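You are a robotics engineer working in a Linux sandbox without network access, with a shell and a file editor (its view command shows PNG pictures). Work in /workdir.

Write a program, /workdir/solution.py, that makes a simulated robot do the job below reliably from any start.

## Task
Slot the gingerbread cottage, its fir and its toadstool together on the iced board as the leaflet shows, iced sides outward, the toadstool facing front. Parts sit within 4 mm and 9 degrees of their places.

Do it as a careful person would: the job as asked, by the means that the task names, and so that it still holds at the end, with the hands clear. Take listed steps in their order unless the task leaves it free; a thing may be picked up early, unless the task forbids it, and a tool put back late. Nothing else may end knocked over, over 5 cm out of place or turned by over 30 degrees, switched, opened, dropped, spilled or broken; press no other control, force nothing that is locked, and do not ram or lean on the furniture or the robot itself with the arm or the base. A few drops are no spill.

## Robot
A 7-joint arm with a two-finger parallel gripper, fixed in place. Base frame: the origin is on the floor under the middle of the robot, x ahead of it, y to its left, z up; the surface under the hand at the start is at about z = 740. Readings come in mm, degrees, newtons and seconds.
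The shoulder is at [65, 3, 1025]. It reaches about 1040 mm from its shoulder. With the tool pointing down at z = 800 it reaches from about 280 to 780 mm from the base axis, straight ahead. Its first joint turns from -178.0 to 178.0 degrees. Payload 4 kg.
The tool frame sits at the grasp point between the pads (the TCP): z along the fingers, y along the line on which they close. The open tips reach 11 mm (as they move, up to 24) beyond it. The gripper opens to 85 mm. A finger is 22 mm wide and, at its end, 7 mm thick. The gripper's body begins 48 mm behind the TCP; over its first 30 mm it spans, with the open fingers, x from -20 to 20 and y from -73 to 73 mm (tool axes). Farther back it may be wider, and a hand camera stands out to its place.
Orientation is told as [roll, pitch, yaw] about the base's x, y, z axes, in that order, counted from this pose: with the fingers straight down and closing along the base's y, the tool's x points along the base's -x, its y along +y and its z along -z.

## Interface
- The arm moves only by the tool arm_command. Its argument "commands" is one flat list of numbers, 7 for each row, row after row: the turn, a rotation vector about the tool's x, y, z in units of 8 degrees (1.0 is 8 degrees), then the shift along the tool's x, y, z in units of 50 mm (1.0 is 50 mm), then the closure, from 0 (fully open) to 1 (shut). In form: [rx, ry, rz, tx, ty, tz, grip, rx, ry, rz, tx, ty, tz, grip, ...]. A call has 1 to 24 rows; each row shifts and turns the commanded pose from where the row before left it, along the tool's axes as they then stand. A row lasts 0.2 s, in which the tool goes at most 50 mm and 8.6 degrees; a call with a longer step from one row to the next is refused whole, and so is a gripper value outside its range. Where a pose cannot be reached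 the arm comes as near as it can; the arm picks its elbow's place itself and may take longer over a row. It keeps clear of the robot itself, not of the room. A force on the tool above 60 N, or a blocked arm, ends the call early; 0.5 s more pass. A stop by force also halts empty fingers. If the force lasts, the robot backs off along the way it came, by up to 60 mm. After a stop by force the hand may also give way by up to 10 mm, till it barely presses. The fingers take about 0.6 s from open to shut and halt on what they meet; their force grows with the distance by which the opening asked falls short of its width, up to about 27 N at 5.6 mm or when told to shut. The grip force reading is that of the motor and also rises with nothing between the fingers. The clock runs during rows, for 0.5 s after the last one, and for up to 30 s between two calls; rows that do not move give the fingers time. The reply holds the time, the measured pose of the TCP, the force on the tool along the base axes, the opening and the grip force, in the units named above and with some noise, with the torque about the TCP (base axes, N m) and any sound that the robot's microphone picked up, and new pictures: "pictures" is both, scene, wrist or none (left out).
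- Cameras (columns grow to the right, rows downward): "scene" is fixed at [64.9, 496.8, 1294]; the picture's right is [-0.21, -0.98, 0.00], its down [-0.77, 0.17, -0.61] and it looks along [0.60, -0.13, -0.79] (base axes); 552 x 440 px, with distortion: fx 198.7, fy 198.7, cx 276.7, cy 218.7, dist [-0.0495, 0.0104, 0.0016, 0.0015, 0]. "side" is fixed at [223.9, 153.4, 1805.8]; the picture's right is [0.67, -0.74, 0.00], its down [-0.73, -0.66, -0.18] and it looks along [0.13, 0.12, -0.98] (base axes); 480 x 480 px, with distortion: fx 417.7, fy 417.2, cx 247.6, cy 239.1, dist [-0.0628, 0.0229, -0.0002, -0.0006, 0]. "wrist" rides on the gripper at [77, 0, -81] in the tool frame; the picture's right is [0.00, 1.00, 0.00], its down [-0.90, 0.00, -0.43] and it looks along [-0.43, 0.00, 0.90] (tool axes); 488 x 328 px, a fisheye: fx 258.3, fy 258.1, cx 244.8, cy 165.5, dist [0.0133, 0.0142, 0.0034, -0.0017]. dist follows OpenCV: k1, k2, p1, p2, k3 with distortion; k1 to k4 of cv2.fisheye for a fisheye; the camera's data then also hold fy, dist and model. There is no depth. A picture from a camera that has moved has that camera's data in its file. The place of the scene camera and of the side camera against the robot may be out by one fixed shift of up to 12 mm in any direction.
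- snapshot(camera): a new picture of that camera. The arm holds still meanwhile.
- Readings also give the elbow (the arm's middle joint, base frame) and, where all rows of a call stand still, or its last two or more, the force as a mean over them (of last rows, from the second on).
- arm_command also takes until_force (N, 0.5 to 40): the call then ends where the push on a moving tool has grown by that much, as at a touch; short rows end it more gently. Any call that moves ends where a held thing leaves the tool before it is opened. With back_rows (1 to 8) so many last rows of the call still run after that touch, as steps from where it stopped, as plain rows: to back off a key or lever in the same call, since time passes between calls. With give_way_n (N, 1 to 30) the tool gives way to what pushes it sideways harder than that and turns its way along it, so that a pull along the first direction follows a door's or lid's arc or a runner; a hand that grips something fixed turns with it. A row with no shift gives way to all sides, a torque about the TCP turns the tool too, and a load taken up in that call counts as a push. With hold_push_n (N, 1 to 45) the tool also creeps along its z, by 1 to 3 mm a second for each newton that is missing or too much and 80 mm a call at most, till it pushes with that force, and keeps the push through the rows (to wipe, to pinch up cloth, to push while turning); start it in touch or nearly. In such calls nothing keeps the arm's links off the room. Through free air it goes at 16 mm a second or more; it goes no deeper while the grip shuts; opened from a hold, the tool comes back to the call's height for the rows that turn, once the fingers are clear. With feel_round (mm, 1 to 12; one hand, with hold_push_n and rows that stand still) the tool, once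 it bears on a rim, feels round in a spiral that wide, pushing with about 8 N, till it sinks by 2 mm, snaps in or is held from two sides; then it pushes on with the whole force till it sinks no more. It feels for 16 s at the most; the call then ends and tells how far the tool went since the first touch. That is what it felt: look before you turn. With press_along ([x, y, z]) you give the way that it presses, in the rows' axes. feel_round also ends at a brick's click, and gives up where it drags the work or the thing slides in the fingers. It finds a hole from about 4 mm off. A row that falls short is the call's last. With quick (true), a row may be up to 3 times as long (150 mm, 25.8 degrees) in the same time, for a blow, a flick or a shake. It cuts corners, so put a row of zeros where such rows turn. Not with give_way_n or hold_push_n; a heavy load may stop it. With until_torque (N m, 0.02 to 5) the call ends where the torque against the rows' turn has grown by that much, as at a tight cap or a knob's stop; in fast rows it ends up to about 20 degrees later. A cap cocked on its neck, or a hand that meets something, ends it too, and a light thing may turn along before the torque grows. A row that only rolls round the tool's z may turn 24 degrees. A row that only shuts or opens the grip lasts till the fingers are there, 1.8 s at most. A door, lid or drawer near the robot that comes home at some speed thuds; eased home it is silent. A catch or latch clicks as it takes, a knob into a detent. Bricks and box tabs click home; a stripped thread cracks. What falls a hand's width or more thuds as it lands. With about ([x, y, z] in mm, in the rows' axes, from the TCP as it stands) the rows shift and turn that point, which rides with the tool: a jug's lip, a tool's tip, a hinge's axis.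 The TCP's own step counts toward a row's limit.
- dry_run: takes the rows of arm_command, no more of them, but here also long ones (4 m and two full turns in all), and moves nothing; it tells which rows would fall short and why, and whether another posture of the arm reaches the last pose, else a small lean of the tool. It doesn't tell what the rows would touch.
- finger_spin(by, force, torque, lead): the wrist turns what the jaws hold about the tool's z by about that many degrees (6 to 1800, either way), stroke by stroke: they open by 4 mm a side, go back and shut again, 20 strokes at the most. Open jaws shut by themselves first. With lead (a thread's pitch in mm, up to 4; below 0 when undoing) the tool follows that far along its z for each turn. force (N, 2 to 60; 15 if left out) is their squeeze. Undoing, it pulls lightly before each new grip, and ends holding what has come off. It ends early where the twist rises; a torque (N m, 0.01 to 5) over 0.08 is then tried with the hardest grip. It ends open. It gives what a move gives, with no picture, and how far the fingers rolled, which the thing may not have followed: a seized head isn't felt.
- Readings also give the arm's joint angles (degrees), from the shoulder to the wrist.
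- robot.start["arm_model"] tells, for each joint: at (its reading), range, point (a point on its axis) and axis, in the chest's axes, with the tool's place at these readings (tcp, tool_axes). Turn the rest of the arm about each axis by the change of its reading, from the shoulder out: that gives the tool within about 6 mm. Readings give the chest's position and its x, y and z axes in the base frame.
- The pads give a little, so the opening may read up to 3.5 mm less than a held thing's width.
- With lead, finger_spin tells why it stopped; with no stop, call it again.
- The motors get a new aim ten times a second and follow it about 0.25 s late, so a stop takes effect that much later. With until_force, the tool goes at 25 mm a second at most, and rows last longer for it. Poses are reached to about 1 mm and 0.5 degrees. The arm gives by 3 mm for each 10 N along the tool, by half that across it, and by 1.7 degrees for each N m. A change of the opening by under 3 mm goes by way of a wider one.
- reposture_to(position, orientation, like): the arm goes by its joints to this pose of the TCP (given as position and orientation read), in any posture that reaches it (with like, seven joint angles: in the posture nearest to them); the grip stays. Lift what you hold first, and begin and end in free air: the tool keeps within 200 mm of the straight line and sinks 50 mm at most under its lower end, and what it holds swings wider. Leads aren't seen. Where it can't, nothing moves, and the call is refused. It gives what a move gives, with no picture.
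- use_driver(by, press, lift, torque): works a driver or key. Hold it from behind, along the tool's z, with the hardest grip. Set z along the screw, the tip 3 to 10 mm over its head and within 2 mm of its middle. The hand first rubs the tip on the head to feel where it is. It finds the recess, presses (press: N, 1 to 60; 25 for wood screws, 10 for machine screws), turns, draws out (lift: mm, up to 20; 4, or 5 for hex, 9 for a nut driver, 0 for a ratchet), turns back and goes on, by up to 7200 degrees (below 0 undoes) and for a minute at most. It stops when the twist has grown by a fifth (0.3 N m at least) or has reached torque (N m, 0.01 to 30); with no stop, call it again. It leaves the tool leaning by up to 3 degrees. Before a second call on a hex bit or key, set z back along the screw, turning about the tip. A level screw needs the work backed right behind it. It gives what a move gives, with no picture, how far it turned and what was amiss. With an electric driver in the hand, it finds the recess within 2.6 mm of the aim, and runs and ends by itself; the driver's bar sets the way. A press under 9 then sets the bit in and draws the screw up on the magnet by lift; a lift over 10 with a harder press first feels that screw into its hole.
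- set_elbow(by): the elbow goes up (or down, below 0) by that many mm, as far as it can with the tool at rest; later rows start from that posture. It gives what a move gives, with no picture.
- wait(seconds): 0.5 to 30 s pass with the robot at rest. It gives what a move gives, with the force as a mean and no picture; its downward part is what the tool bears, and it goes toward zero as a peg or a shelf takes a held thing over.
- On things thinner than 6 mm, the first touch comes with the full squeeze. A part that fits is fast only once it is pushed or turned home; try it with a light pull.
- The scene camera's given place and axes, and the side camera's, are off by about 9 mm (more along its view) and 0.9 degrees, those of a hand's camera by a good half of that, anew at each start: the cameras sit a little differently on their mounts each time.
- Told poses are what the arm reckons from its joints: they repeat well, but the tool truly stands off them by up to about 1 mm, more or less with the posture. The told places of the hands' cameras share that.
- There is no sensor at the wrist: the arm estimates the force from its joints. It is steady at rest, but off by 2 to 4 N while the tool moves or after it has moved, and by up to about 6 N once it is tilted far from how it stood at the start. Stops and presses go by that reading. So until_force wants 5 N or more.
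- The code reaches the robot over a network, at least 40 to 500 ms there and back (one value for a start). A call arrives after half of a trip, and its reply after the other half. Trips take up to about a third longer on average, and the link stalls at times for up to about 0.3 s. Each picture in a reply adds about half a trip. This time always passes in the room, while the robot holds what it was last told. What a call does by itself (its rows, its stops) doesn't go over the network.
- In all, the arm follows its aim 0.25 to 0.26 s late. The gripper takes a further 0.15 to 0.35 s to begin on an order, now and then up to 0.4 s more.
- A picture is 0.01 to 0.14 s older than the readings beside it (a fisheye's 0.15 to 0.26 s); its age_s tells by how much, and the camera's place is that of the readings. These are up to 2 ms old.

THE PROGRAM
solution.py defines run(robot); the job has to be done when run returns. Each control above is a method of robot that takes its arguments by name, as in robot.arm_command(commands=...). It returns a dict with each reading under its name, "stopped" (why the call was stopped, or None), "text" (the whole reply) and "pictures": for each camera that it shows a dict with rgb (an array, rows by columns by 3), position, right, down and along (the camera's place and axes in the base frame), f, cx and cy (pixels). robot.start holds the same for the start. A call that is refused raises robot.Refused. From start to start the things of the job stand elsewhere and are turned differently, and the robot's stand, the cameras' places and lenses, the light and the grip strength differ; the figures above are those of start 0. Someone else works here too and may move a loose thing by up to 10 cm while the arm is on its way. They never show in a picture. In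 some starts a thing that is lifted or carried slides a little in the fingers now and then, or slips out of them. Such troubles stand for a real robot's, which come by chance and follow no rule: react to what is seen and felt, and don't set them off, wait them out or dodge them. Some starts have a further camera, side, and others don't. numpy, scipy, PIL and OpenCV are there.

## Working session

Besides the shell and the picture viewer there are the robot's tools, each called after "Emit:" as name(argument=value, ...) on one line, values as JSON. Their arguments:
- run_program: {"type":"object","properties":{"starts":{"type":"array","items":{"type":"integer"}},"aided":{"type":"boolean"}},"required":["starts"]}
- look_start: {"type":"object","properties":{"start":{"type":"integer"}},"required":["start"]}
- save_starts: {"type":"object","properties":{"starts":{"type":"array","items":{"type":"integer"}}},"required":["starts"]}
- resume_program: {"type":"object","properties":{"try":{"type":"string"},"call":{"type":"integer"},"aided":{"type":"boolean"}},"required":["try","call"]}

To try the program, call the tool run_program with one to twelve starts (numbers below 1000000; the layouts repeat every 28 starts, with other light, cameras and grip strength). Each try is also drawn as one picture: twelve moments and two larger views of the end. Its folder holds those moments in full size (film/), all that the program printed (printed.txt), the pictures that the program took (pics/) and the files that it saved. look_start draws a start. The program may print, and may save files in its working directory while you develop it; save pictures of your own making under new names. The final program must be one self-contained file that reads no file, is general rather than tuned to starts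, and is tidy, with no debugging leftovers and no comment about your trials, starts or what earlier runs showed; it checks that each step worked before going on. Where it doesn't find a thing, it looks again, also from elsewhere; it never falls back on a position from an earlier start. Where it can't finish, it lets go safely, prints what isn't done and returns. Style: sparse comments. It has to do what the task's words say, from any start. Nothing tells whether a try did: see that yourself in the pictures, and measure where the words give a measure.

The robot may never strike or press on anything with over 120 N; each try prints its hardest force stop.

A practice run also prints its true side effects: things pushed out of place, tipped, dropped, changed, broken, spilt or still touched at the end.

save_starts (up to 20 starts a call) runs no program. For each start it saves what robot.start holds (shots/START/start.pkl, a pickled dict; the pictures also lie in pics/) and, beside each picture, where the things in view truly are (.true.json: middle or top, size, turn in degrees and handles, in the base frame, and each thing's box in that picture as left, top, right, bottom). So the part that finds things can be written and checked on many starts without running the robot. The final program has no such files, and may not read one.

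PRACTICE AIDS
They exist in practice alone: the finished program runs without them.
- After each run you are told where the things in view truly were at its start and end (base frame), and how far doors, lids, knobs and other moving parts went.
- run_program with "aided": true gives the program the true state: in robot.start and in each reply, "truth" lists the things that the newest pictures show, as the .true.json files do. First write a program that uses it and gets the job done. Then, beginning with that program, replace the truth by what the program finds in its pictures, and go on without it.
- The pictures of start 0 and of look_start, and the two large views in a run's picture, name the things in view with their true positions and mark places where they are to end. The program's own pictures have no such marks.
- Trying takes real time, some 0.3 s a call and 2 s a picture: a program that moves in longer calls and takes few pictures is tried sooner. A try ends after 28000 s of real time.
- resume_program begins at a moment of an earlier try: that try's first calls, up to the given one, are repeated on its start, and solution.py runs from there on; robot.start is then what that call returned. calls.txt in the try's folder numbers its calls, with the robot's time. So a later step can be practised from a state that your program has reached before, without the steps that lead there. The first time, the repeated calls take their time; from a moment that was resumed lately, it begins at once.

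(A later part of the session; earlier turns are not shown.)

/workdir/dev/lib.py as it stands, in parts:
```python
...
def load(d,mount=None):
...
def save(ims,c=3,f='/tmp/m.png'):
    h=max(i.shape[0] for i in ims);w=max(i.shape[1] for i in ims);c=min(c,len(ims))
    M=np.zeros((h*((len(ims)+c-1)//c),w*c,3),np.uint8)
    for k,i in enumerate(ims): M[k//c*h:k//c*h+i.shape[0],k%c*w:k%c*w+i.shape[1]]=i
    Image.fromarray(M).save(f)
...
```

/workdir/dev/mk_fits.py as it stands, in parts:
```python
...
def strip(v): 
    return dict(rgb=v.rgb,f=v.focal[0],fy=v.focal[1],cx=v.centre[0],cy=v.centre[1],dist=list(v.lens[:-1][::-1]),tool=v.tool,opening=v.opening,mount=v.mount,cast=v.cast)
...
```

```bash
cd /workdir && grep -n -B12 -A22 "TROUBLE stopped" runs/035_start149/out.txt | grep -v "find stray" | cut -c1-150; echo ......; grep -n -B10 -A12 "TROUBLE the pointed" runs/035_start149/out.txt | cut -c1-150; echo; for s in 140 141; do grep "^==\|BLOCKED" runs/035_start$s/out.txt | tr '\n' ' ' | sed 's/  */ /g'; echo; done
```

```text
205-   plan 4.0 pick [  33.  395.  774. -110.    9.   -4.] put [ 66. 451. 856.  54.  24. -18.]
206-      [pic 65 call 211]
207-      refit roof panel 1 0.95 [-0.39 -0.03 -0.26  0.05 -0.39 -0.29]
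208-      refit roof panel 3 0.83 [ 0.12  0.02 -0.01  0.12 -0.34  0.07]
209-      settle 0 [ 0.75 -0.3  -1.42]
210-      squeeze 13.8 16.4 14.3 14.4
211-      [pic 66 call 215]
212-   !! call 218 arm_command ['stopped in row 20: the held thing left the tool; the commanded pose is now the measured one'] stopped in row 20: the 
213:   TROUBLE stopped in row 20: the held thing left the tool; the commanded pose is now the measured one
214-      [pic 67 call 222]
215-      [pic 68 call 224]
216-      [pic 69 call 226]
227-== roof panel call 226
228-      [pic 70 call 228]
229-      [pic 71 call 230]
......
347-      refit short fir 2 0.72 [ 0.43 -0.33  0.26 -0.06 -0.17 -0.06]
348-   RESULT short fir [0.61 0.19] [ 0.43 -0.33  0.26 -0.06 -0.17 -0.06]
349-== pointed fir call 343
350-      [pic 104 call 345]
351-      [pic 105 call 347]
352-      base short rack 0.73 [-0.16  0.16  0.02 -0.03 -0.06 -0.04]
353-      refit pointed fir 2 0.73 [ 0.06  0.36  0.44 -0.33 -0.79 -0.18]
354-   plan 2.3 pick [ 19. 621. 841. 101.   0.   0.] put [ 55. 442. 847. -25.   0.   0.]
355-      [pic 106 call 349]
356-      refit pointed fir 1 0.5 [-0.11 -0.   -0.39  0.13  0.29  0.03]
357:   TROUBLE the pointed fir has moved
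358-== pointed fir call 350
359-      [pic 107 call 352]
360-      [pic 108 call 354]
361-      base short rack 0.72 [-0.16  0.11  0.07 -0.04 -0.04 -0.01]
362-      refit pointed fir 2 0.72 [-0.12 -0.16  0.22 -0.18 -0.    0.04]
363-   plan 2.3 pick [ 19. 621. 841. 101.   0.   1.] put [ 55. 442. 847. -25.   0.   0.]
364-      [pic 109 call 356]
365-      refit pointed fir 1 0.82 [ 0.06 -0.01  0.6  -0.41  0.46  0.03]
366-      refit pointed fir 3 0.69 [ 0.13 -0.08 -0.25  0.15  0.3   0.1 ]
367-      settle 0 [ 0.14 -0.57 -0.26]
368-      squeeze 6.4 7.0 0.0 0.1
369-      squeeze 6.4 6.6 2.4 2.7

== wall call 50 == wall call 85 BLOCKED BLOCKED == gable call 168 == gable call 197 == roof panel call 238 == roof panel call 263 == wafer roll call 289 == short fir call 318 == pointed fir call 361 == toadstool call 394 BLOCKED BLOCKED BLOCKED BLOCKED == inspect call 512 
== aside call 50 == wall call 74 == wall call 117 == gable call 155 == gable call 195 == roof panel call 233 == roof panel call 257 == wafer roll call 282 == short fir call 308 BLOCKED BLOCKED BLOCKED BLOCKED == pointed fir call 419 == toadstool call 457 == inspect call 490 
```

```bash
cd /workdir; md5sum solution.py
```

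```text
30cbd507d09c820a7d73d693fa35df4b  solution.py
```

Emit:
run_program(starts=[150,151,152,153,154,155,156,157,158,159,160,161])

```text
start 150: the program ran to its end; ended at 702 s after 435 calls; force stops 0; side effects: none; picture: runs/036_start150/film.png
truly, at the start (base frame, mm): iced cottage board middle [247.0, 530.0, 748.0], turned -146.0 degrees; gingerbread wall middle [100.0, 667.0, 785.0], turned -45.0 degrees; gingerbread gable middle [170.0, 738.0, 799.0], turned -45.0 degrees; gingerbread roof panel middle [343.0, 342.0, 751.0], turned 8.0 degrees; gingerbread wall middle [135.0, 703.0, 785.0], turned -45.0 degrees; gingerbread gable middle [206.0, 774.0, 799.0], turned -45.0 degrees; gingerbread roof panel middle [472.0, 437.0, 751.0], turned 129.0 degrees; wafer roll middle [441.0, 129.0, 746.0], turned -50.0 degrees; toadstool biscuit middle [572.0, 304.0, 779.0], turned -76.0 degrees; short fir biscuit middle [621.0, 316.0, 787.0], turned -76.0 degrees; pointed fir biscuit middle [669.0, 329.0, 795.0], turned -76.0 degrees; short biscuit rack middle [596.0, 310.0, 750.0], turned -76.0 degrees
truly, at the end (base frame, mm): iced cottage board middle [247.0, 530.0, 748.0], turned -146.0 degrees; gingerbread wall middle [317.0, 578.0, 781.0], turned 124.0 degrees; gingerbread gable middle [306.0, 522.0, 805.0], turned 34.0 degrees; gingerbread roof panel middle [253.0, 533.0, 838.0], turned 34.0 degrees; gingerbread wall middle [251.0, 533.0, 781.0], turned -56.0 degrees; gingerbread gable middle [262.0, 588.0, 805.0], turned -146.0 degrees; gingerbread roof panel middle [315.0, 576.0, 838.0], turned -146.0 degrees; wafer roll middle [284.0, 555.0, 863.0], turned 124.0 degrees; toadstool biscuit middle [148.0, 523.0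, 775.0], turned -146.0 degrees; short fir biscuit middle [197.0, 453.0, 783.0], turned 34.0 degrees; pointed fir biscuit middle [197.0, 453.0, 801.0], turned -56.0 degrees; long biscuit rack middle [153.0, 721.0, 750.0], turned -45.0 degrees; cottage leaflet middle [465.0, 714.0, 873.0], turned -46.0 degrees
All parts are in place.

start 151: the program ran to its end; ended at 777 s after 429 calls; force stops 0; side effects: none; picture: runs/036_start151/film.png
truly, at the start (base frame, mm): iced cottage board middle [350.0, 461.0, 748.0], turned -167.0 degrees; gingerbread wall middle [99.0, 549.0, 785.0], turned -37.0 degrees; gingerbread gable middle [160.0, 628.0, 799.0], turned -37.0 degrees; gingerbread roof panel middle [464.0, 263.0, 751.0], turned 110.0 degrees; gingerbread wall middle [130.0, 588.0, 785.0], turned -37.0 degrees; gingerbread gable middle [190.0, 668.0, 799.0], turned -37.0 degrees; gingerbread roof panel middle [562.0, 387.0, 751.0], turned -39.0 degrees; wafer roll middle [343.0, 296.0, 746.0], turned -149.0 degrees; toadstool biscuit middle [619.0, 177.0, 779.0], turned -49.0 degrees; short fir biscuit middle [657.0, 210.0, 787.0], turned -49.0 degrees; pointed fir biscuit middle [695.0, 242.0, 795.0], turned -49.0 degrees; long biscuit rack middle [145.0, 608.0, 750.0], turned -37.0 degrees
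truly, at the end (base frame, mm): iced cottage board middle [350.0, 461.0, 748.0], turned -167.0 degrees; gingerbread wall middle [354.0, 462.0, 781.0], turned -77.0 degrees; gingerbread gable middle [384.0, 510.0, 805.0], turned -168.0 degrees; gingerbread roof panel middle [356.0, 463.0, 838.0], turned -167.0 degrees; gingerbread wall middle [432.0, 479.0, 781.0], turned 103.0 degrees; gingerbread gable middle [403.0, 431.0, 805.0], turned 13.0 degrees; gingerbread roof panel middle [431.0, 479.0, 838.0], turned 13.0 degrees; wafer roll middle [394.0, 471.0, 863.0], turned -77.0 degrees; toadstool biscuit middle [255.0, 490.0, 775.0], turned -167.0 degrees; short fir biscuit middle [275.0, 407.0, 783.0], turned 13.0 degrees; pointed fir biscuit middle [274.0, 408.0, 801.0], turned 103.0 degrees; long biscuit rack middle [145.0, 608.0, 750.0], turned -37.0 degrees; cottage leaflet middle [601.0, 621.0, 873.0], turned -44.0 degrees
All parts are in place.

start 152: the program ran to its end; ended at 677 s after 405 calls; force stops 0; side effects: none; picture: runs/036_start152/film.png
truly, at the start (base frame, mm): iced cottage board middle [409.0, 425.0, 748.0], turned 60.0 degrees; gingerbread wall middle [213.0, 600.0, 785.0], turned -15.0 degrees; gingerbread gable middle [239.0, 696.0, 799.0], turned -15.0 degrees; gingerbread roof panel middle [521.0, 249.0, 751.0], turned -41.0 degrees; gingerbread wall middle [226.0, 648.0, 785.0], turned -15.0 degrees; gingerbread gable middle [252.0, 745.0, 799.0], turned -15.0 degrees; gingerbread roof panel middle [609.0, 361.0, 751.0], turned -45.0 degrees; wafer roll middle [784.0, 276.0, 746.0], turned 172.0 degrees; toadstool biscuit middle [669.0, 140.0, 779.0], turned -35.0 degrees; short fir biscuit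 middle [698.0, 181.0, 787.0], turned -35.0 degrees; pointed fir biscuit middle [726.0, 222.0, 795.0], turned -35.0 degrees; short biscuit rack middle [683.0, 161.0, 750.0], turned -35.0 degrees; upper fountain column middle [790.0, -66.0, 779.0], turned -45.0 degrees; lower fountain column middle [839.0, -136.0, 787.0], turned -45.0 degrees
truly, at the end (base frame, mm): iced cottage board middle [409.0, 425.0, 748.0], turned 60.0 degrees; gingerbread wall middle [366.0, 352.0, 781.0], turned -30.0 degrees; gingerbread gable middle [421.0, 366.0, 805.0], turned 60.0 degrees; gingerbread roof panel middle [405.0, 419.0, 838.0], turned 60.0 degrees; gingerbread wall middle [407.0, 421.0, 781.0], turned 150.0 degrees; gingerbread gable middle [352.0, 406.0, 805.0], turned -120.0 degrees; gingerbread roof panel middle [368.0, 353.0, 838.0], turned -120.0 degrees; wafer roll middle [387.0, 385.0, 863.0], turned -30.0 degrees; toadstool biscuit middle [495.0, 475.0, 775.0], turned 60.0 degrees; short fir biscuit middle [422.0, 517.0, 783.0], turned 60.0 degrees; pointed fir biscuit middle [422.0, 516.0, 801.0], turned 150.0 degrees; cottage leaflet middle [601.0, 624.0, 873.0], turned -46.0 degrees; long biscuit rack middle [232.0, 672.0, 750.0], turned -15.0 degrees
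All parts are in place.

start 153: the program ran to its end; ended at 832 s after 492 calls; force stops 0; side effects: none; picture: runs/036_start153/film.png
truly, at the start (base frame, mm): iced cottage board middle [324.0, 489.0, 748.0], turned -132.0 degrees; gingerbread wall middle [68.0, 550.0, 785.0], turned -46.0 degrees; gingerbread gable middle [140.0, 620.0, 799.0], turned -46.0 degrees; gingerbread roof panel middle [476.0, 229.0, 751.0], turned 45.0 degrees; gingerbread wall middle [104.0, 585.0, 785.0], turned -46.0 degrees; gingerbread gable middle [175.0, 655.0, 799.0], turned -46.0 degrees; gingerbread roof panel middle [581.0, 408.0, 751.0], turned -151.0 degrees; wafer roll middle [437.0, 372.0, 746.0], turned 3.0 degrees; toadstool biscuit middle [595.0, 115.0, 779.0], turned -47.0 degrees; short fir biscuit middle [632.0, 149.0, 787.0], turned -47.0 degrees; pointed fir biscuit middle [669.0, 183.0, 795.0], turned -47.0 degrees; short biscuit rack middle [614.0, 132.0, 750.0], turned -47.0 degrees
truly, at the end (base frame, mm): iced cottage board middle [324.0, 489.0, 748.0], turned -132.0 degrees; gingerbread wall middle [381.0, 553.0, 781.0], turned 138.0 degrees; gingerbread gable middle [324.0, 550.0, 805.0], turned -132.0 degrees; gingerbread roof panel middle [329.0, 494.0, 838.0], turned 48.0 degrees; gingerbread wall middle [328.0, 493.0, 781.0], turned -42.0 degrees; gingerbread gable middle [384.0, 496.0, 805.0], turned 48.0 degrees; gingerbread roof panel middle [379.0, 551.0, 838.0], turned -132.0 degrees; wafer roll middle [354.0, 523.0, 863.0], turned -42.0 degrees; toadstool biscuit middle [230.0, 458.0, 775.0], turned -132.0 degrees; short fir biscuit middle [293.0, 402.0, 783.0], turned 48.0 degrees; pointed fir biscuit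 middle [294.0, 402.0, 801.0], turned -42.0 degrees; long biscuit rack middle [122.0, 602.0, 750.0], turned -46.0 degrees; cottage leaflet middle [570.0, 674.0, 873.0], turned -44.0 degrees
All parts are in place.

start 154: the program ran to its end; ended at 669 s after 402 calls; force stops 0; side effects: none; picture: runs/036_start154/film.png
truly, at the start (base frame, mm): iced cottage board middle [314.0, 413.0, 748.0], turned 71.0 degrees; gingerbread wall middle [141.0, 546.0, 785.0], turned -20.0 degrees; gingerbread gable middle [175.0, 640.0, 799.0], turned -20.0 degrees; gingerbread roof panel middle [400.0, 198.0, 751.0], turned -16.0 degrees; gingerbread wall middle [158.0, 593.0, 785.0], turned -20.0 degrees; gingerbread gable middle [192.0, 687.0, 799.0], turned -20.0 degrees; gingerbread roof panel middle [514.0, 295.0, 751.0], turned -150.0 degrees; wafer roll middle [606.0, 70.0, 746.0], turned 41.0 degrees; toadstool biscuit middle [555.0, 124.0, 779.0], turned -47.0 degrees; short fir biscuit middle [592.0, 158.0, 787.0], turned -47.0 degrees; pointed fir biscuit middle [628.0, 192.0, 795.0], turned -47.0 degrees; short biscuit rack middle [573.0, 141.0, 750.0], turned -47.0 degrees; upper fountain column middle [684.0, -101.0, 779.0], turned -45.0 degrees
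truly, at the end (base frame, mm): iced cottage board middle [314.0, 413.0, 748.0], turned 71.0 degrees; gingerbread wall middle [286.0, 332.0, 781.0], turned -19.0 degrees; gingerbread gable middle [261.0, 383.0, 805.0], turned -109.0 degrees; gingerbread roof panel middle [286.0, 334.0, 838.0], turned 71.0 degrees; gingerbread wall middle [312.0, 408.0, 781.0], turned 162.0 degrees; gingerbread gable middle [337.0, 357.0, 805.0], turned 71.0 degrees; gingerbread roof panel middle [311.0, 406.0, 838.0], turned -109.0 degrees; wafer roll middle [299.0, 370.0, 863.0], turned -19.0 degrees; toadstool biscuit middle [388.0, 477.0, 775.0], turned 71.0 degrees; short fir biscuit middle [308.0, 504.0, 783.0], turned 71.0 degrees; pointed fir biscuit middle [307.0, 504.0, 801.0], turned 161.0 degrees; long biscuit rack middle [167.0, 616.0, 750.0], turned -20.0 degrees; cottage leaflet middle [513.0, 598.0, 873.0], turned -45.0 degrees
All parts are in place.

start 155: the program ran to its end; ended at 812 s after 472 calls; force stops 0; side effects: none; picture: runs/036_start155/film.png
truly, at the start (base frame, mm): iced cottage board middle [483.0, 259.0, 748.0], turned -175.0 degrees; gingerbread wall middle [416.0, 525.0, 785.0], turned -119.0 degrees; gingerbread gable middle [503.0, 476.0, 799.0], turned -119.0 degrees; gingerbread roof panel middle [401.0, 21.0, 751.0], turned -77.0 degrees; gingerbread wall middle [460.0, 500.0, 785.0], turned -119.0 degrees; gingerbread gable middle [547.0, 451.0, 799.0], turned -119.0 degrees; gingerbread roof panel middle [560.0, 3.0, 751.0], turned -9.0 degrees; wafer roll middle [416.0, 172.0, 762.0], turned 79.0 degrees; toadstool biscuit middle [431.0, -138.0, 779.0], turned -111.0 degrees; short fir biscuit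 middle [477.0, -156.0, 787.0], turned -111.0 degrees; pointed fir biscuit middle [524.0, -174.0, 795.0], turned -111.0 degrees; long biscuit rack middle [482.0, 488.0, 750.0], turned -119.0 degrees
truly, at the end (base frame, mm): iced cottage board middle [483.0, 259.0, 748.0], turned -175.0 degrees; gingerbread wall middle [567.0, 266.0, 781.0], turned 95.0 degrees; gingerbread gable middle [524.0, 303.0, 805.0], turned -175.0 degrees; gingerbread roof panel middle [565.0, 267.0, 838.0], turned -175.0 degrees; gingerbread wall middle [487.0, 259.0, 781.0], turned -85.0 degrees; gingerbread gable middle [531.0, 223.0, 805.0], turned 5.0 degrees; gingerbread roof panel middle [489.0, 259.0, 838.0], turned 5.0 degrees; wafer roll middle [527.0, 263.0, 863.0], turned 95.0 degrees; toadstool biscuit middle [393.0, 301.0, 775.0], turned -175.0 degrees; short fir biscuit middle [401.0, 216.0, 783.0], turned 5.0 degrees; pointed fir biscuit middle [400.0, 217.0, 801.0], turned -85.0 degrees; long biscuit rack middle [482.0, 488.0, 750.0], turned -119.0 degrees; cottage leaflet middle [742.0, 272.0, 873.0], turned -93.0 degrees
All parts are in place.

start 156: the program ran to its end; ended at 642 s after 377 calls; force stops 0; side effects: none; picture: runs/036_start156/film.png
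truly, at the start (base frame, mm): iced cottage board middle [276.0, 481.0, 748.0], turned -125.0 degrees; gingerbread wall middle [43.0, 601.0, 785.0], turned -52.0 degrees; gingerbread gable middle [122.0, 662.0, 799.0], turned -52.0 degrees; gingerbread roof panel middle [374.0, 305.0, 751.0], turned 151.0 degrees; gingerbread wall middle [82.0, 631.0, 785.0], turned -52.0 degrees; gingerbread gable middle [162.0, 693.0, 799.0], turned -52.0 degrees; gingerbread roof panel middle [560.0, 420.0, 751.0], turned -45.0 degrees; wafer roll middle [477.0, 83.0, 746.0], turned 84.0 degrees; toadstool biscuit middle [575.0, 171.0, 779.0], turned -29.0 degrees; short fir biscuit middle [599.0, 214.0, 787.0], turned -29.0 degrees; pointed fir biscuit middle [624.0, 258.0, 795.0], turned -29.0 degrees; short biscuit rack middle [587.0, 192.0, 750.0], turned -29.0 degrees; upper fountain column middle [684.0, -30.0, 779.0], turned -45.0 degrees; lower fountain column middle [733.0, -101.0, 787.0], turned -45.0 degrees
truly, at the end (base frame, mm): iced cottage board middle [276.0, 481.0, 748.0], turned -125.0 degrees; gingerbread wall middle [325.0, 550.0, 781.0], turned 145.0 degrees; gingerbread gable middle [269.0, 540.0, 806.0], turned -125.0 degrees; gingerbread roof panel middle [280.0, 486.0, 838.0], turned 55.0 degrees; gingerbread wall middle [279.0, 485.0, 781.0], turned -35.0 degrees; gingerbread gable middle [335.0, 494.0, 805.0], turned 55.0 degrees; gingerbread roof panel middle [324.0, 548.0, 838.0], turned -125.0 degrees; wafer roll middle [302.0, 517.0, 863.0], turned 145.0 degrees; toadstool biscuit middle [186.0, 439.0, 775.0], turned -125.0 degrees; short fir biscuit middle [257.0, 391.0, 783.0], turned 55.0 degrees; pointed fir biscuit middle [257.0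, 391.0, 801.0], turned -35.0 degrees; long biscuit rack middle [102.0, 647.0, 750.0], turned -52.0 degrees; cottage leaflet middle [413.0, 738.0, 873.0], turned -49.0 degrees
All parts are in place.

start 157: the program ran to its end; ended at 629 s after 392 calls; force stops 0; side effects: none; picture: runs/036_start157/film.png
truly, at the start (base frame, mm): iced cottage board middle [288.0, 412.0, 748.0], turned 18.0 degrees; gingerbread wall middle [124.0, 546.0, 785.0], turned -10.0 degrees; gingerbread gable middle [141.0, 645.0, 799.0], turned -10.0 degrees; gingerbread roof panel middle [374.0, 163.0, 751.0], turned -65.0 degrees; gingerbread wall middle [133.0, 596.0, 785.0], turned -10.0 degrees; gingerbread gable middle [150.0, 694.0, 799.0], turned -10.0 degrees; gingerbread roof panel middle [469.0, 270.0, 751.0], turned -152.0 degrees; wafer roll middle [667.0, 91.0, 746.0], turned 2.0 degrees; toadstool biscuit middle [635.0, 184.0, 779.0], turned -29.0 degrees; short fir biscuit middle [659.0, 228.0, 787.0], turned -29.0 degrees; pointed fir biscuit middle [683.0, 271.0, 795.0], turned -29.0 degrees; long biscuit rack middle [137.0, 620.0, 750.0], turned -10.0 degrees
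truly, at the end (base frame, mm): iced cottage board middle [288.0, 412.0, 748.0], turned 18.0 degrees; gingerbread wall middle [207.0, 386.0, 781.0], turned -72.0 degrees; gingerbread gable middle [257.0, 360.0, 805.0], turned 18.0 degrees; gingerbread roof panel middle [209.0, 387.0, 838.0], turned 18.0 degrees; gingerbread wall middle [283.0, 410.0, 781.0], turned 108.0 degrees; gingerbread gable middle [233.0, 437.0, 805.0], turned -162.0 degrees; gingerbread roof panel middle [281.0, 410.0, 838.0], turned -162.0 degrees; wafer roll middle [245.0, 397.0, 863.0], turned 108.0 degrees; toadstool biscuit middle [384.0, 390.0, 775.0], turned 18.0 degrees; short fir biscuit middle [358.0, 471.0, 783.0], turned 18.0 degrees; pointed fir biscuit middle [358.0, 471.0, 801.0], turned 108.0 degrees; long biscuit rack middle [137.0, 620.0, 750.0], turned -10.0 degrees; cottage leaflet middle [496.0, 605.0, 873.0], turned -46.0 degrees
All parts are in place.

start 158: the program ran to its end; ended at 790 s after 424 calls; force stops 0; side effects: none; picture: runs/036_start158/film.png
truly, at the start (base frame, mm): iced cottage board middle [323.0, 361.0, 748.0], turned 50.0 degrees; gingerbread wall middle [126.0, 579.0, 785.0], turned -53.0 degrees; gingerbread gable middle [206.0, 639.0, 799.0], turned -53.0 degrees; gingerbread roof panel middle [406.0, 146.0, 751.0], turned -34.0 degrees; gingerbread wall middle [166.0, 609.0, 785.0], turned -53.0 degrees; gingerbread gable middle [246.0, 669.0, 799.0], turned -53.0 degrees; gingerbread roof panel middle [729.0, 261.0, 751.0], turned 44.0 degrees; wafer roll middle [561.0, -26.0, 746.0], turned -70.0 degrees; toadstool biscuit middle [595.0, 93.0, 779.0], turned -45.0 degrees; short fir biscuit middle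 [631.0, 129.0, 787.0], turned -45.0 degrees; pointed fir biscuit middle [666.0, 164.0, 795.0], turned -45.0 degrees; long biscuit rack middle [186.0, 624.0, 750.0], turned -53.0 degrees
truly, at the end (base frame, mm): iced cottage board middle [323.0, 361.0, 748.0], turned 50.0 degrees; gingerbread wall middle [268.0, 296.0, 781.0], turned -40.0 degrees; gingerbread gable middle [262.0, 352.0, 805.0], turned -130.0 degrees; gingerbread roof panel middle [269.0, 297.0, 838.0], turned 50.0 degrees; gingerbread wall middle [319.0, 357.0, 781.0], turned 140.0 degrees; gingerbread gable middle [324.0, 301.0, 805.0], turned 50.0 degrees; gingerbread roof panel middle [318.0, 355.0, 838.0], turned 50.0 degrees; wafer roll middle [293.0, 326.0, 863.0], turned -40.0 degrees; toadstool biscuit middle [416.0, 393.0, 775.0], turned 50.0 degrees; short fir biscuit middle [351.0, 449.0, 783.0], turned 49.0 degrees; pointed fir biscuit middle [351.0, 448.0, 801.0], turned 140.0 degrees; cottage leaflet middle [549.0, 511.0, 873.0], turned -41.0 degrees; long biscuit rack middle [186.0, 624.0, 750.0], turned -53.0 degrees
All parts are in place.

start 159: the program ran to its end; ended at 740 s after 467 calls; force stops 0; side effects: none; picture: runs/036_start159/film.png
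truly, at the start (base frame, mm): iced cottage board middle [361.0, 328.0, 748.0], turned -140.0 degrees; gingerbread wall middle [57.0, 482.0, 785.0], turned -45.0 degrees; gingerbread gable middle [127.0, 553.0, 799.0], turned -45.0 degrees; gingerbread roof panel middle [407.0, 134.0, 751.0], turned -43.0 degrees; gingerbread wall middle [92.0, 517.0, 785.0], turned -45.0 degrees; gingerbread gable middle [162.0, 589.0, 799.0], turned -45.0 degrees; gingerbread roof panel middle [545.0, 221.0, 751.0], turned 7.0 degrees; wafer roll middle [523.0, 7.0, 756.0], turned 52.0 degrees; toadstool biscuit middle [610.0, 96.0, 779.0], turned -46.0 degrees; short fir biscuit middle [646.0, 131.0, 787.0], turned -46.0 degrees; pointed fir biscuit middle [682.0, 166.0, 795.0], turned -46.0 degrees; short biscuit rack middle [628.0, 113.0, 750.0], turned -46.0 degrees; cottage leaflet middle [532.0, 574.0, 873.0], turned -45.0 degrees
truly, at the end (base frame, mm): iced cottage board middle [361.0, 328.0, 748.0], turned -140.0 degrees; gingerbread wall middle [426.0, 382.0, 781.0], turned 129.0 degrees; gingerbread gable middle [370.0, 388.0, 805.0], turned -140.0 degrees; gingerbread roof panel middle [424.0, 381.0, 838.0], turned 39.0 degrees; gingerbread wall middle [365.0, 331.0, 781.0], turned -51.0 degrees; gingerbread gable middle [421.0, 326.0, 805.0], turned 39.0 degrees; gingerbread roof panel middle [366.0, 332.0, 838.0], turned 39.0 degrees; wafer roll middle [396.0, 356.0, 863.0], turned 129.0 degrees; toadstool biscuit middle [264.0, 312.0, 775.0], turned -140.0 degrees; short fir biscuit middle [318.0, 247.0, 783.0], turned 40.0 degrees; pointed fir biscuit middle [318.0, 247.0, 801.0], turned -51.0 degrees; cottage leaflet middle [532.0, 574.0, 873.0], turned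 -45.0 degrees; long biscuit rack middle [109.0, 535.0, 750.0], turned -45.0 degrees
All parts are in place.

start 160: the program ran to its end; ended at 634 s after 393 calls; force stops 0; side effects: none; picture: runs/036_start160/film.png
truly, at the start (base frame, mm): iced cottage board middle [235.0, 459.0, 748.0], turned 30.0 degrees; gingerbread wall middle [1.0, 583.0, 785.0], turned -49.0 degrees; gingerbread gable middle [76.0, 648.0, 799.0], turned -49.0 degrees; gingerbread roof panel middle [343.0, 250.0, 751.0], turned -137.0 degrees; gingerbread wall middle [38.0, 615.0, 785.0], turned -49.0 degrees; gingerbread gable middle [114.0, 681.0, 799.0], turned -49.0 degrees; gingerbread roof panel middle [499.0, 295.0, 751.0], turned -64.0 degrees; wafer roll middle [442.0, 425.0, 746.0], turned 40.0 degrees; toadstool biscuit middle [594.0, 191.0, 779.0], turned -31.0 degrees; short fir biscuit middle [620.0, 234.0, 787.0], turned -31.0 degrees; pointed fir biscuit middle [645.0, 276.0, 795.0], turned -31.0 degrees; long biscuit rack middle [57.0, 632.0, 750.0], turned -49.0 degrees
truly, at the end (base frame, mm): iced cottage board middle [235.0, 459.0, 748.0], turned 30.0 degrees; gingerbread wall middle [161.0, 416.0, 781.0], turned -60.0 degrees; gingerbread gable middle [176.0, 471.0, 805.0], turned -150.0 degrees; gingerbread roof panel middle [163.0, 417.0, 838.0], turned -150.0 degrees; gingerbread wall middle [231.0, 456.0, 781.0], turned 120.0 degrees; gingerbread gable middle [216.0, 401.0, 805.0], turned 30.0 degrees; gingerbread roof panel middle [229.0, 455.0, 838.0], turned -150.0 degrees; wafer roll middle [196.0, 436.0, 863.0], turned 120.0 degrees; toadstool biscuit middle [333.0, 458.0, 775.0], turned 30.0 degrees; short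 fir biscuit middle [290.0, 532.0, 783.0], turned 29.0 degrees; pointed fir biscuit middle [291.0, 532.0, 801.0], turned 120.0 degrees; long biscuit rack middle [57.0, 632.0, 750.0], turned -49.0 degrees; cottage leaflet middle [478.0, 633.0, 873.0], turned -45.0 degrees
All parts are in place.

start 161: the program ran to its end; ended at 708 s after 434 calls; force stops 0; side effects: none; picture: runs/036_start161/film.png
truly, at the start (base frame, mm): iced cottage board middle [300.0, 430.0, 748.0], turned 131.0 degrees; gingerbread wall middle [39.0, 539.0, 785.0], turned -48.0 degrees; gingerbread gable middle [113.0, 606.0, 799.0], turned -48.0 degrees; gingerbread roof panel middle [453.0, 166.0, 751.0], turned -48.0 degrees; gingerbread wall middle [76.0, 573.0, 785.0], turned -48.0 degrees; gingerbread gable middle [150.0, 640.0, 799.0], turned -48.0 degrees; gingerbread roof panel middle [714.0, 367.0, 751.0], turned -169.0 degrees; wafer roll middle [372.0, 494.0, 760.0], turned -127.0 degrees; toadstool biscuit middle [591.0, 86.0, 779.0], turned -40.0 degrees; short fir biscuit middle [622.0, 124.0, 787.0], turned -40.0 degrees; pointed fir biscuit middle [654.0, 163.0, 795.0], turned -40.0 degrees; long biscuit rack middle [94.0, 589.0, 750.0], turned -48.0 degrees
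truly, at the end (base frame, mm): iced cottage board middle [300.0, 430.0, 748.0], turned 131.0 degrees; gingerbread wall middle [303.0, 426.0, 781.0], turned -139.0 degrees; gingerbread gable middle [300.0, 369.0, 805.0], turned -49.0 degrees; gingerbread roof panel middle [305.0, 425.0, 838.0], turned 131.0 degrees; gingerbread wall middle [356.0, 366.0, 781.0], turned 41.0 degrees; gingerbread gable middle [360.0, 423.0, 805.0], turned 131.0 degrees; gingerbread roof panel middle [355.0, 367.0, 838.0], turned 131.0 degrees; wafer roll middle [329.0, 395.0, 863.0], turned -139.0 degrees; toadstool biscuit middle [281.0, 527.0, 775.0], turned 131.0 degrees; short fir biscuit middle [218.0, 470.0, 783.0], turned 131.0 degrees; pointed fir biscuit middle [217.0, 470.0, 801.0], turned 41.0 degrees; long biscuit rack middle [94.0, 589.0, 750.0], turned -48.0 degrees; cottage leaflet middle [513.0, 598.0, 873.0], turned -45.0 degrees
All parts are in place.
```

```bash
cd /workdir; md5sum solution.py runs/036_start150/solution.py; python - <<'EOF'
import numpy as np, glob, json
# board; wall, gable, roof, wall, gable, roof, wafer, toadstool, short fir, pointed fir  (x, y, turn) as reported
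D={150:"247 530 -146 317 578 124 306 522 34 253 533 34 251 533 -56 262 588 -146 315 576 -146 284 555 124 148 523 -146 197 453 34 197 453 -56",
151:"350 461 -167 354 462 -77 384 510 -168 356 463 -167 432 479 103 403 431 13 431 479 13 394 471 -77 255 490 -167 275 407 13 274 408 103",
152:"409 425 60 366 352 -30 421 366 60 405 419 60 407 421 150 352 406 -120 368 353 -120 387 385 -30 495 475 60 422 517 60 422 516 150",
153:"324 489 -132 381 553 138 324 550 -132 329 494 48 328 493 -42 384 496 48 379 551 -132 354 523 -42 230 458 -132 293 402 48 294 402 -42",
154:"314 413 71 286 332 -19 261 383 -109 286 334 71 312 408 162 337 357 71 311 406 -109 299 370 -19 388 477 71 308 504 71 307 504 161",
155:"483 259 -175 567 266 95 524 303 -175 565 267 -175 487 259 -85 531 223 5 489 259 5 527 263 95 393 301 -175 401 216 5 400 217 -85",
156:"276 481 -125 325 550 145 269 540 -125 280 486 55 279 485 -35 335 494 55 324 548 -125 302 517 145 186 439 -125 257 391 55 257 391 -35",
157:"288 412 18 207 386 -72 257 360 18 209 387 18 283 410 108 233 437 -162 281 410 -162 245 397 108 384 390 18 358 471 18 358 471 108",
158:"323 361 50 268 296 -40 262 352 -130 269 297 50 319 357 140 324 301 50 318 355 50 293 326 -40 416 393 50 351 449 49 351 448 140",
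159:"361 328 -140 426 382 129 370 388 -140 424 381 39 365 331 -51 421 326 39 366 332 39 396 356 129 264 312 -140 318 247 40 318 247 -51",
160:"235 459 30 161 416 -60 176 471 -150 163 417 -150 231 456 120 216 401 30 229 455 -150 196 436 120 333 458 30 290 532 29 291 532 120",
161:"300 430 131 303 426 -139 300 369 -49 305 425 131 356 366 41 360 423 131 355 367 131 329 395 -139 281 527 131 218 470 131 217 470 41"}
W=[(-85,0,-90),(-5,0,90)];G=[(-45,-40,0),(-45,40,180)];R=[(-83,0,0),(-7,0,0)]
P=[(W,360),(G,360),(R,180)]*2+[([(-45,0,90)],180),([(85,-50,0)],360),([(85,35,0)],180),([(85,35,90)],180)]
for s,t in D.items():
    a=np.array(t.split(),float).reshape(-1,3); b=a[0]; z=((a[1:,0]-b[0])+1j*(a[1:,1]-b[1]))*np.exp(-1j*np.radians(b[2])); e=[]
    for p,yaw,(opts,m) in zip(z,a[1:,2]-b[2],P):
        o=min(opts,key=lambda o:abs(p-complex(*o[:2]))); e.append((abs(p-complex(*o[:2])),abs((yaw-o[2]+m/2)%m-m/2)))
    F=sorted(glob.glob(f'runs/036_start{s}/pics/*_wrist.json'))[1:]; Z=np.array([json.load(open(f))['position'][2] for f in F])
    wide=[k for k in range(23,len(Z)-5) if (Z[k:k+3]>1030).all()]
    print(s,'worst mm, deg',np.max(e,0).round(1),'pics',len(F),'wide looks at',wide)
EOF
```

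```text
30cbd507d09c820a7d73d693fa35df4b  solution.py
30cbd507d09c820a7d73d693fa35df4b  runs/036_start150/solution.py
150 worst mm, deg [1.1 0. ] pics 131 wide looks at [79]
151 worst mm, deg [1.4 1. ] pics 123 wide looks at []
152 worst mm, deg [1.4 0. ] pics 128 wide looks at []
153 worst mm, deg [1.3 0. ] pics 143 wide looks at [87]
154 worst mm, deg [1.8 1. ] pics 123 wide looks at []
155 worst mm, deg [1.4 0. ] pics 140 wide looks at [73, 80]
156 worst mm, deg [1.1 0. ] pics 120 wide looks at []
157 worst mm, deg [1.1 0. ] pics 120 wide looks at []
158 worst mm, deg [1.5 1. ] pics 124 wide looks at []
159 worst mm, deg [1.1 1. ] pics 135 wide looks at []
160 worst mm, deg [1.1 1. ] pics 120 wide looks at []
161 worst mm, deg [1.4 0. ] pics 132 wide looks at []
```

View /workdir/runs/036_start153/film.png

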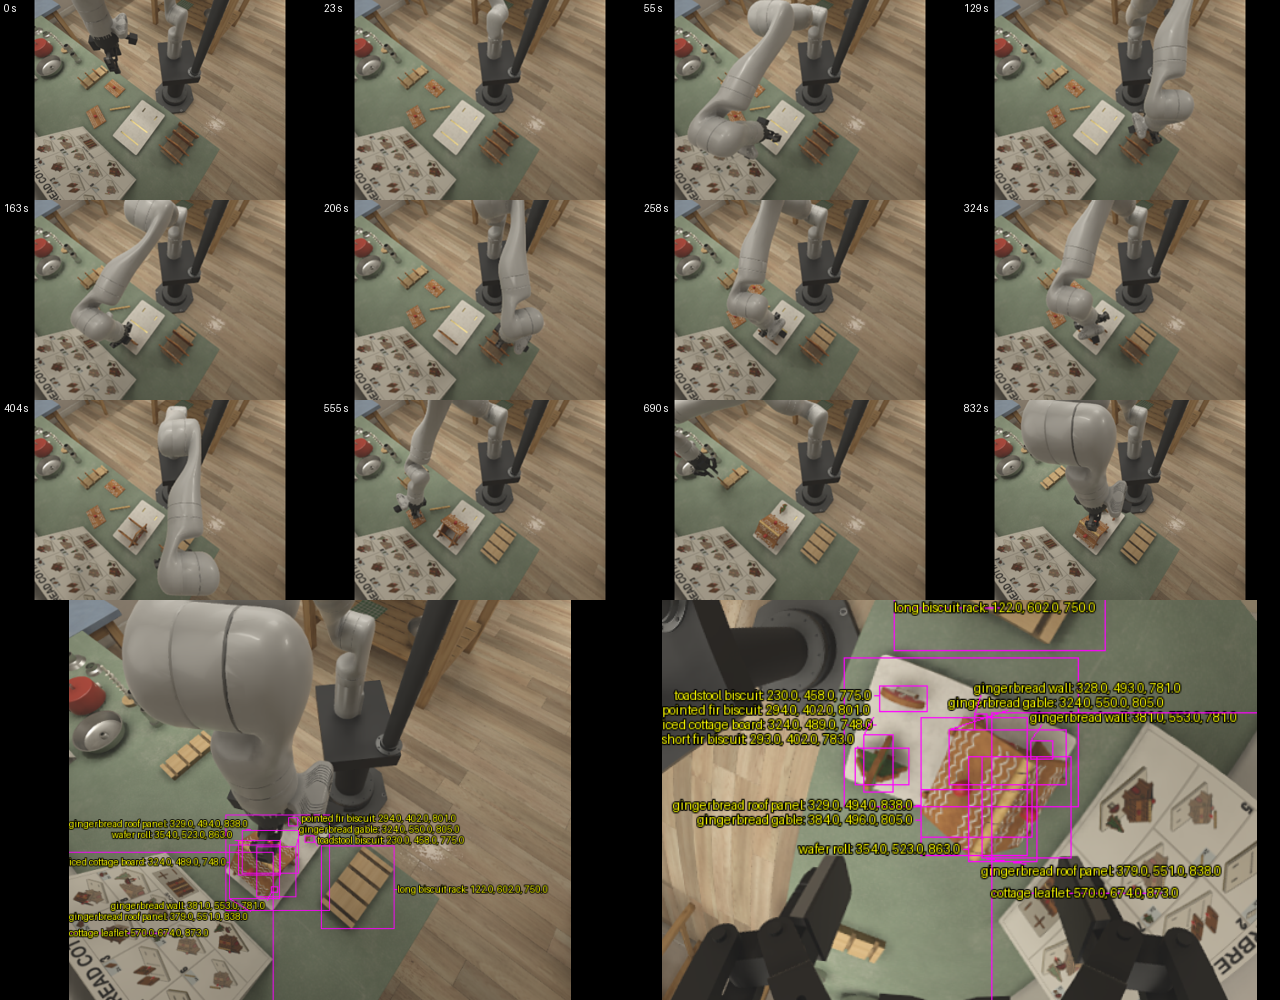

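```bash
cd /workdir && python - <<'EOF'
import numpy as np, glob, json, cv2
from PIL import Image
rows=[]
for s,k in ((150,79),(153,87),(155,73),(155,80)):
    F=sorted(glob.glob(f'runs/036_start{s}/pics/*_wrist.png'))[1:]; r=[]
    for i in (k-3,k-2,k-1,k,k+3):
        im=cv2.resize(np.ascontiguousarray(np.array(Image.open(F[i]).convert('RGB'))[::-1,::-1]),None,fx=.6,fy=.6,interpolation=cv2.INTER_AREA); cv2.putText(im,f'{s}:{i}',(3,14),0,.5,(255,255,0),2); r.append(im)
    rows.append(np.hstack(r))
Image.fromarray(np.vstack(rows)).save('/tmp/final_events.png')
for s in range(150,162):
    T=[l.split()[-1] for l in open(f'runs/036_start{s}/calls.txt')]; print(s,set(T),open(f'runs/036_start{s}/printed.txt').read().strip())
EOF
```

```text
150 {'arm_command', 'reposture_to', 'snapshot'} All parts are in place.
151 {'arm_command', 'reposture_to', 'snapshot'} All parts are in place.
152 {'arm_command', 'reposture_to', 'snapshot'} All parts are in place.
153 {'arm_command', 'reposture_to', 'snapshot'} All parts are in place.
154 {'arm_command', 'reposture_to', 'snapshot'} All parts are in place.
155 {'arm_command', 'reposture_to', 'snapshot'} All parts are in place.
156 {'arm_command', 'reposture_to', 'snapshot'} All parts are in place.
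157 {'arm_command', 'reposture_to', 'snapshot'} All parts are in place.
158 {'arm_command', 'reposture_to', 'snapshot'} All parts are in place.
159 {'arm_command', 'reposture_to', 'snapshot'} All parts are in place.
160 {'arm_command', 'reposture_to', 'snapshot'} All parts are in place.
161 {'arm_command', 'reposture_to', 'snapshot'} All parts are in place.
```

View /tmp/final_events.png

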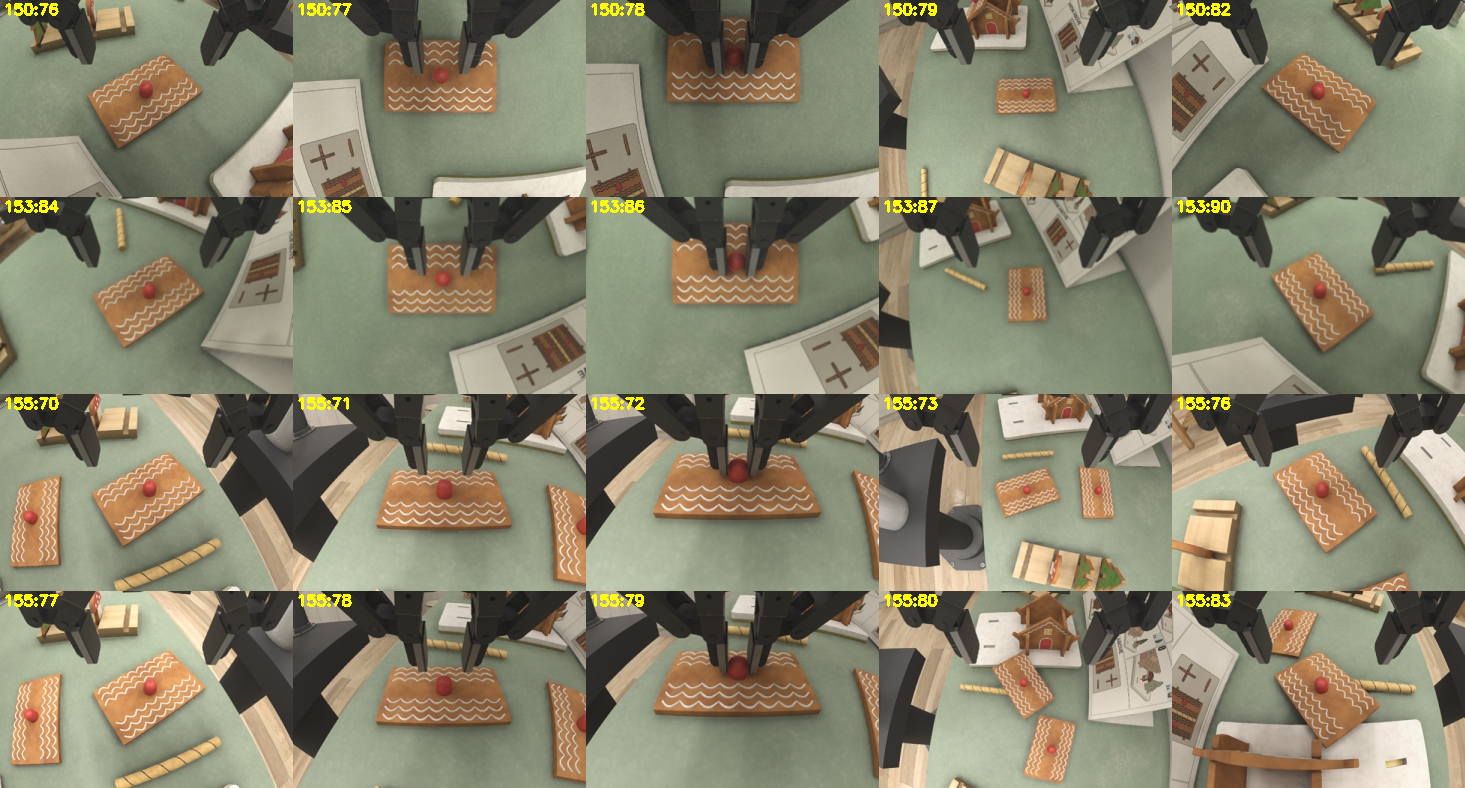

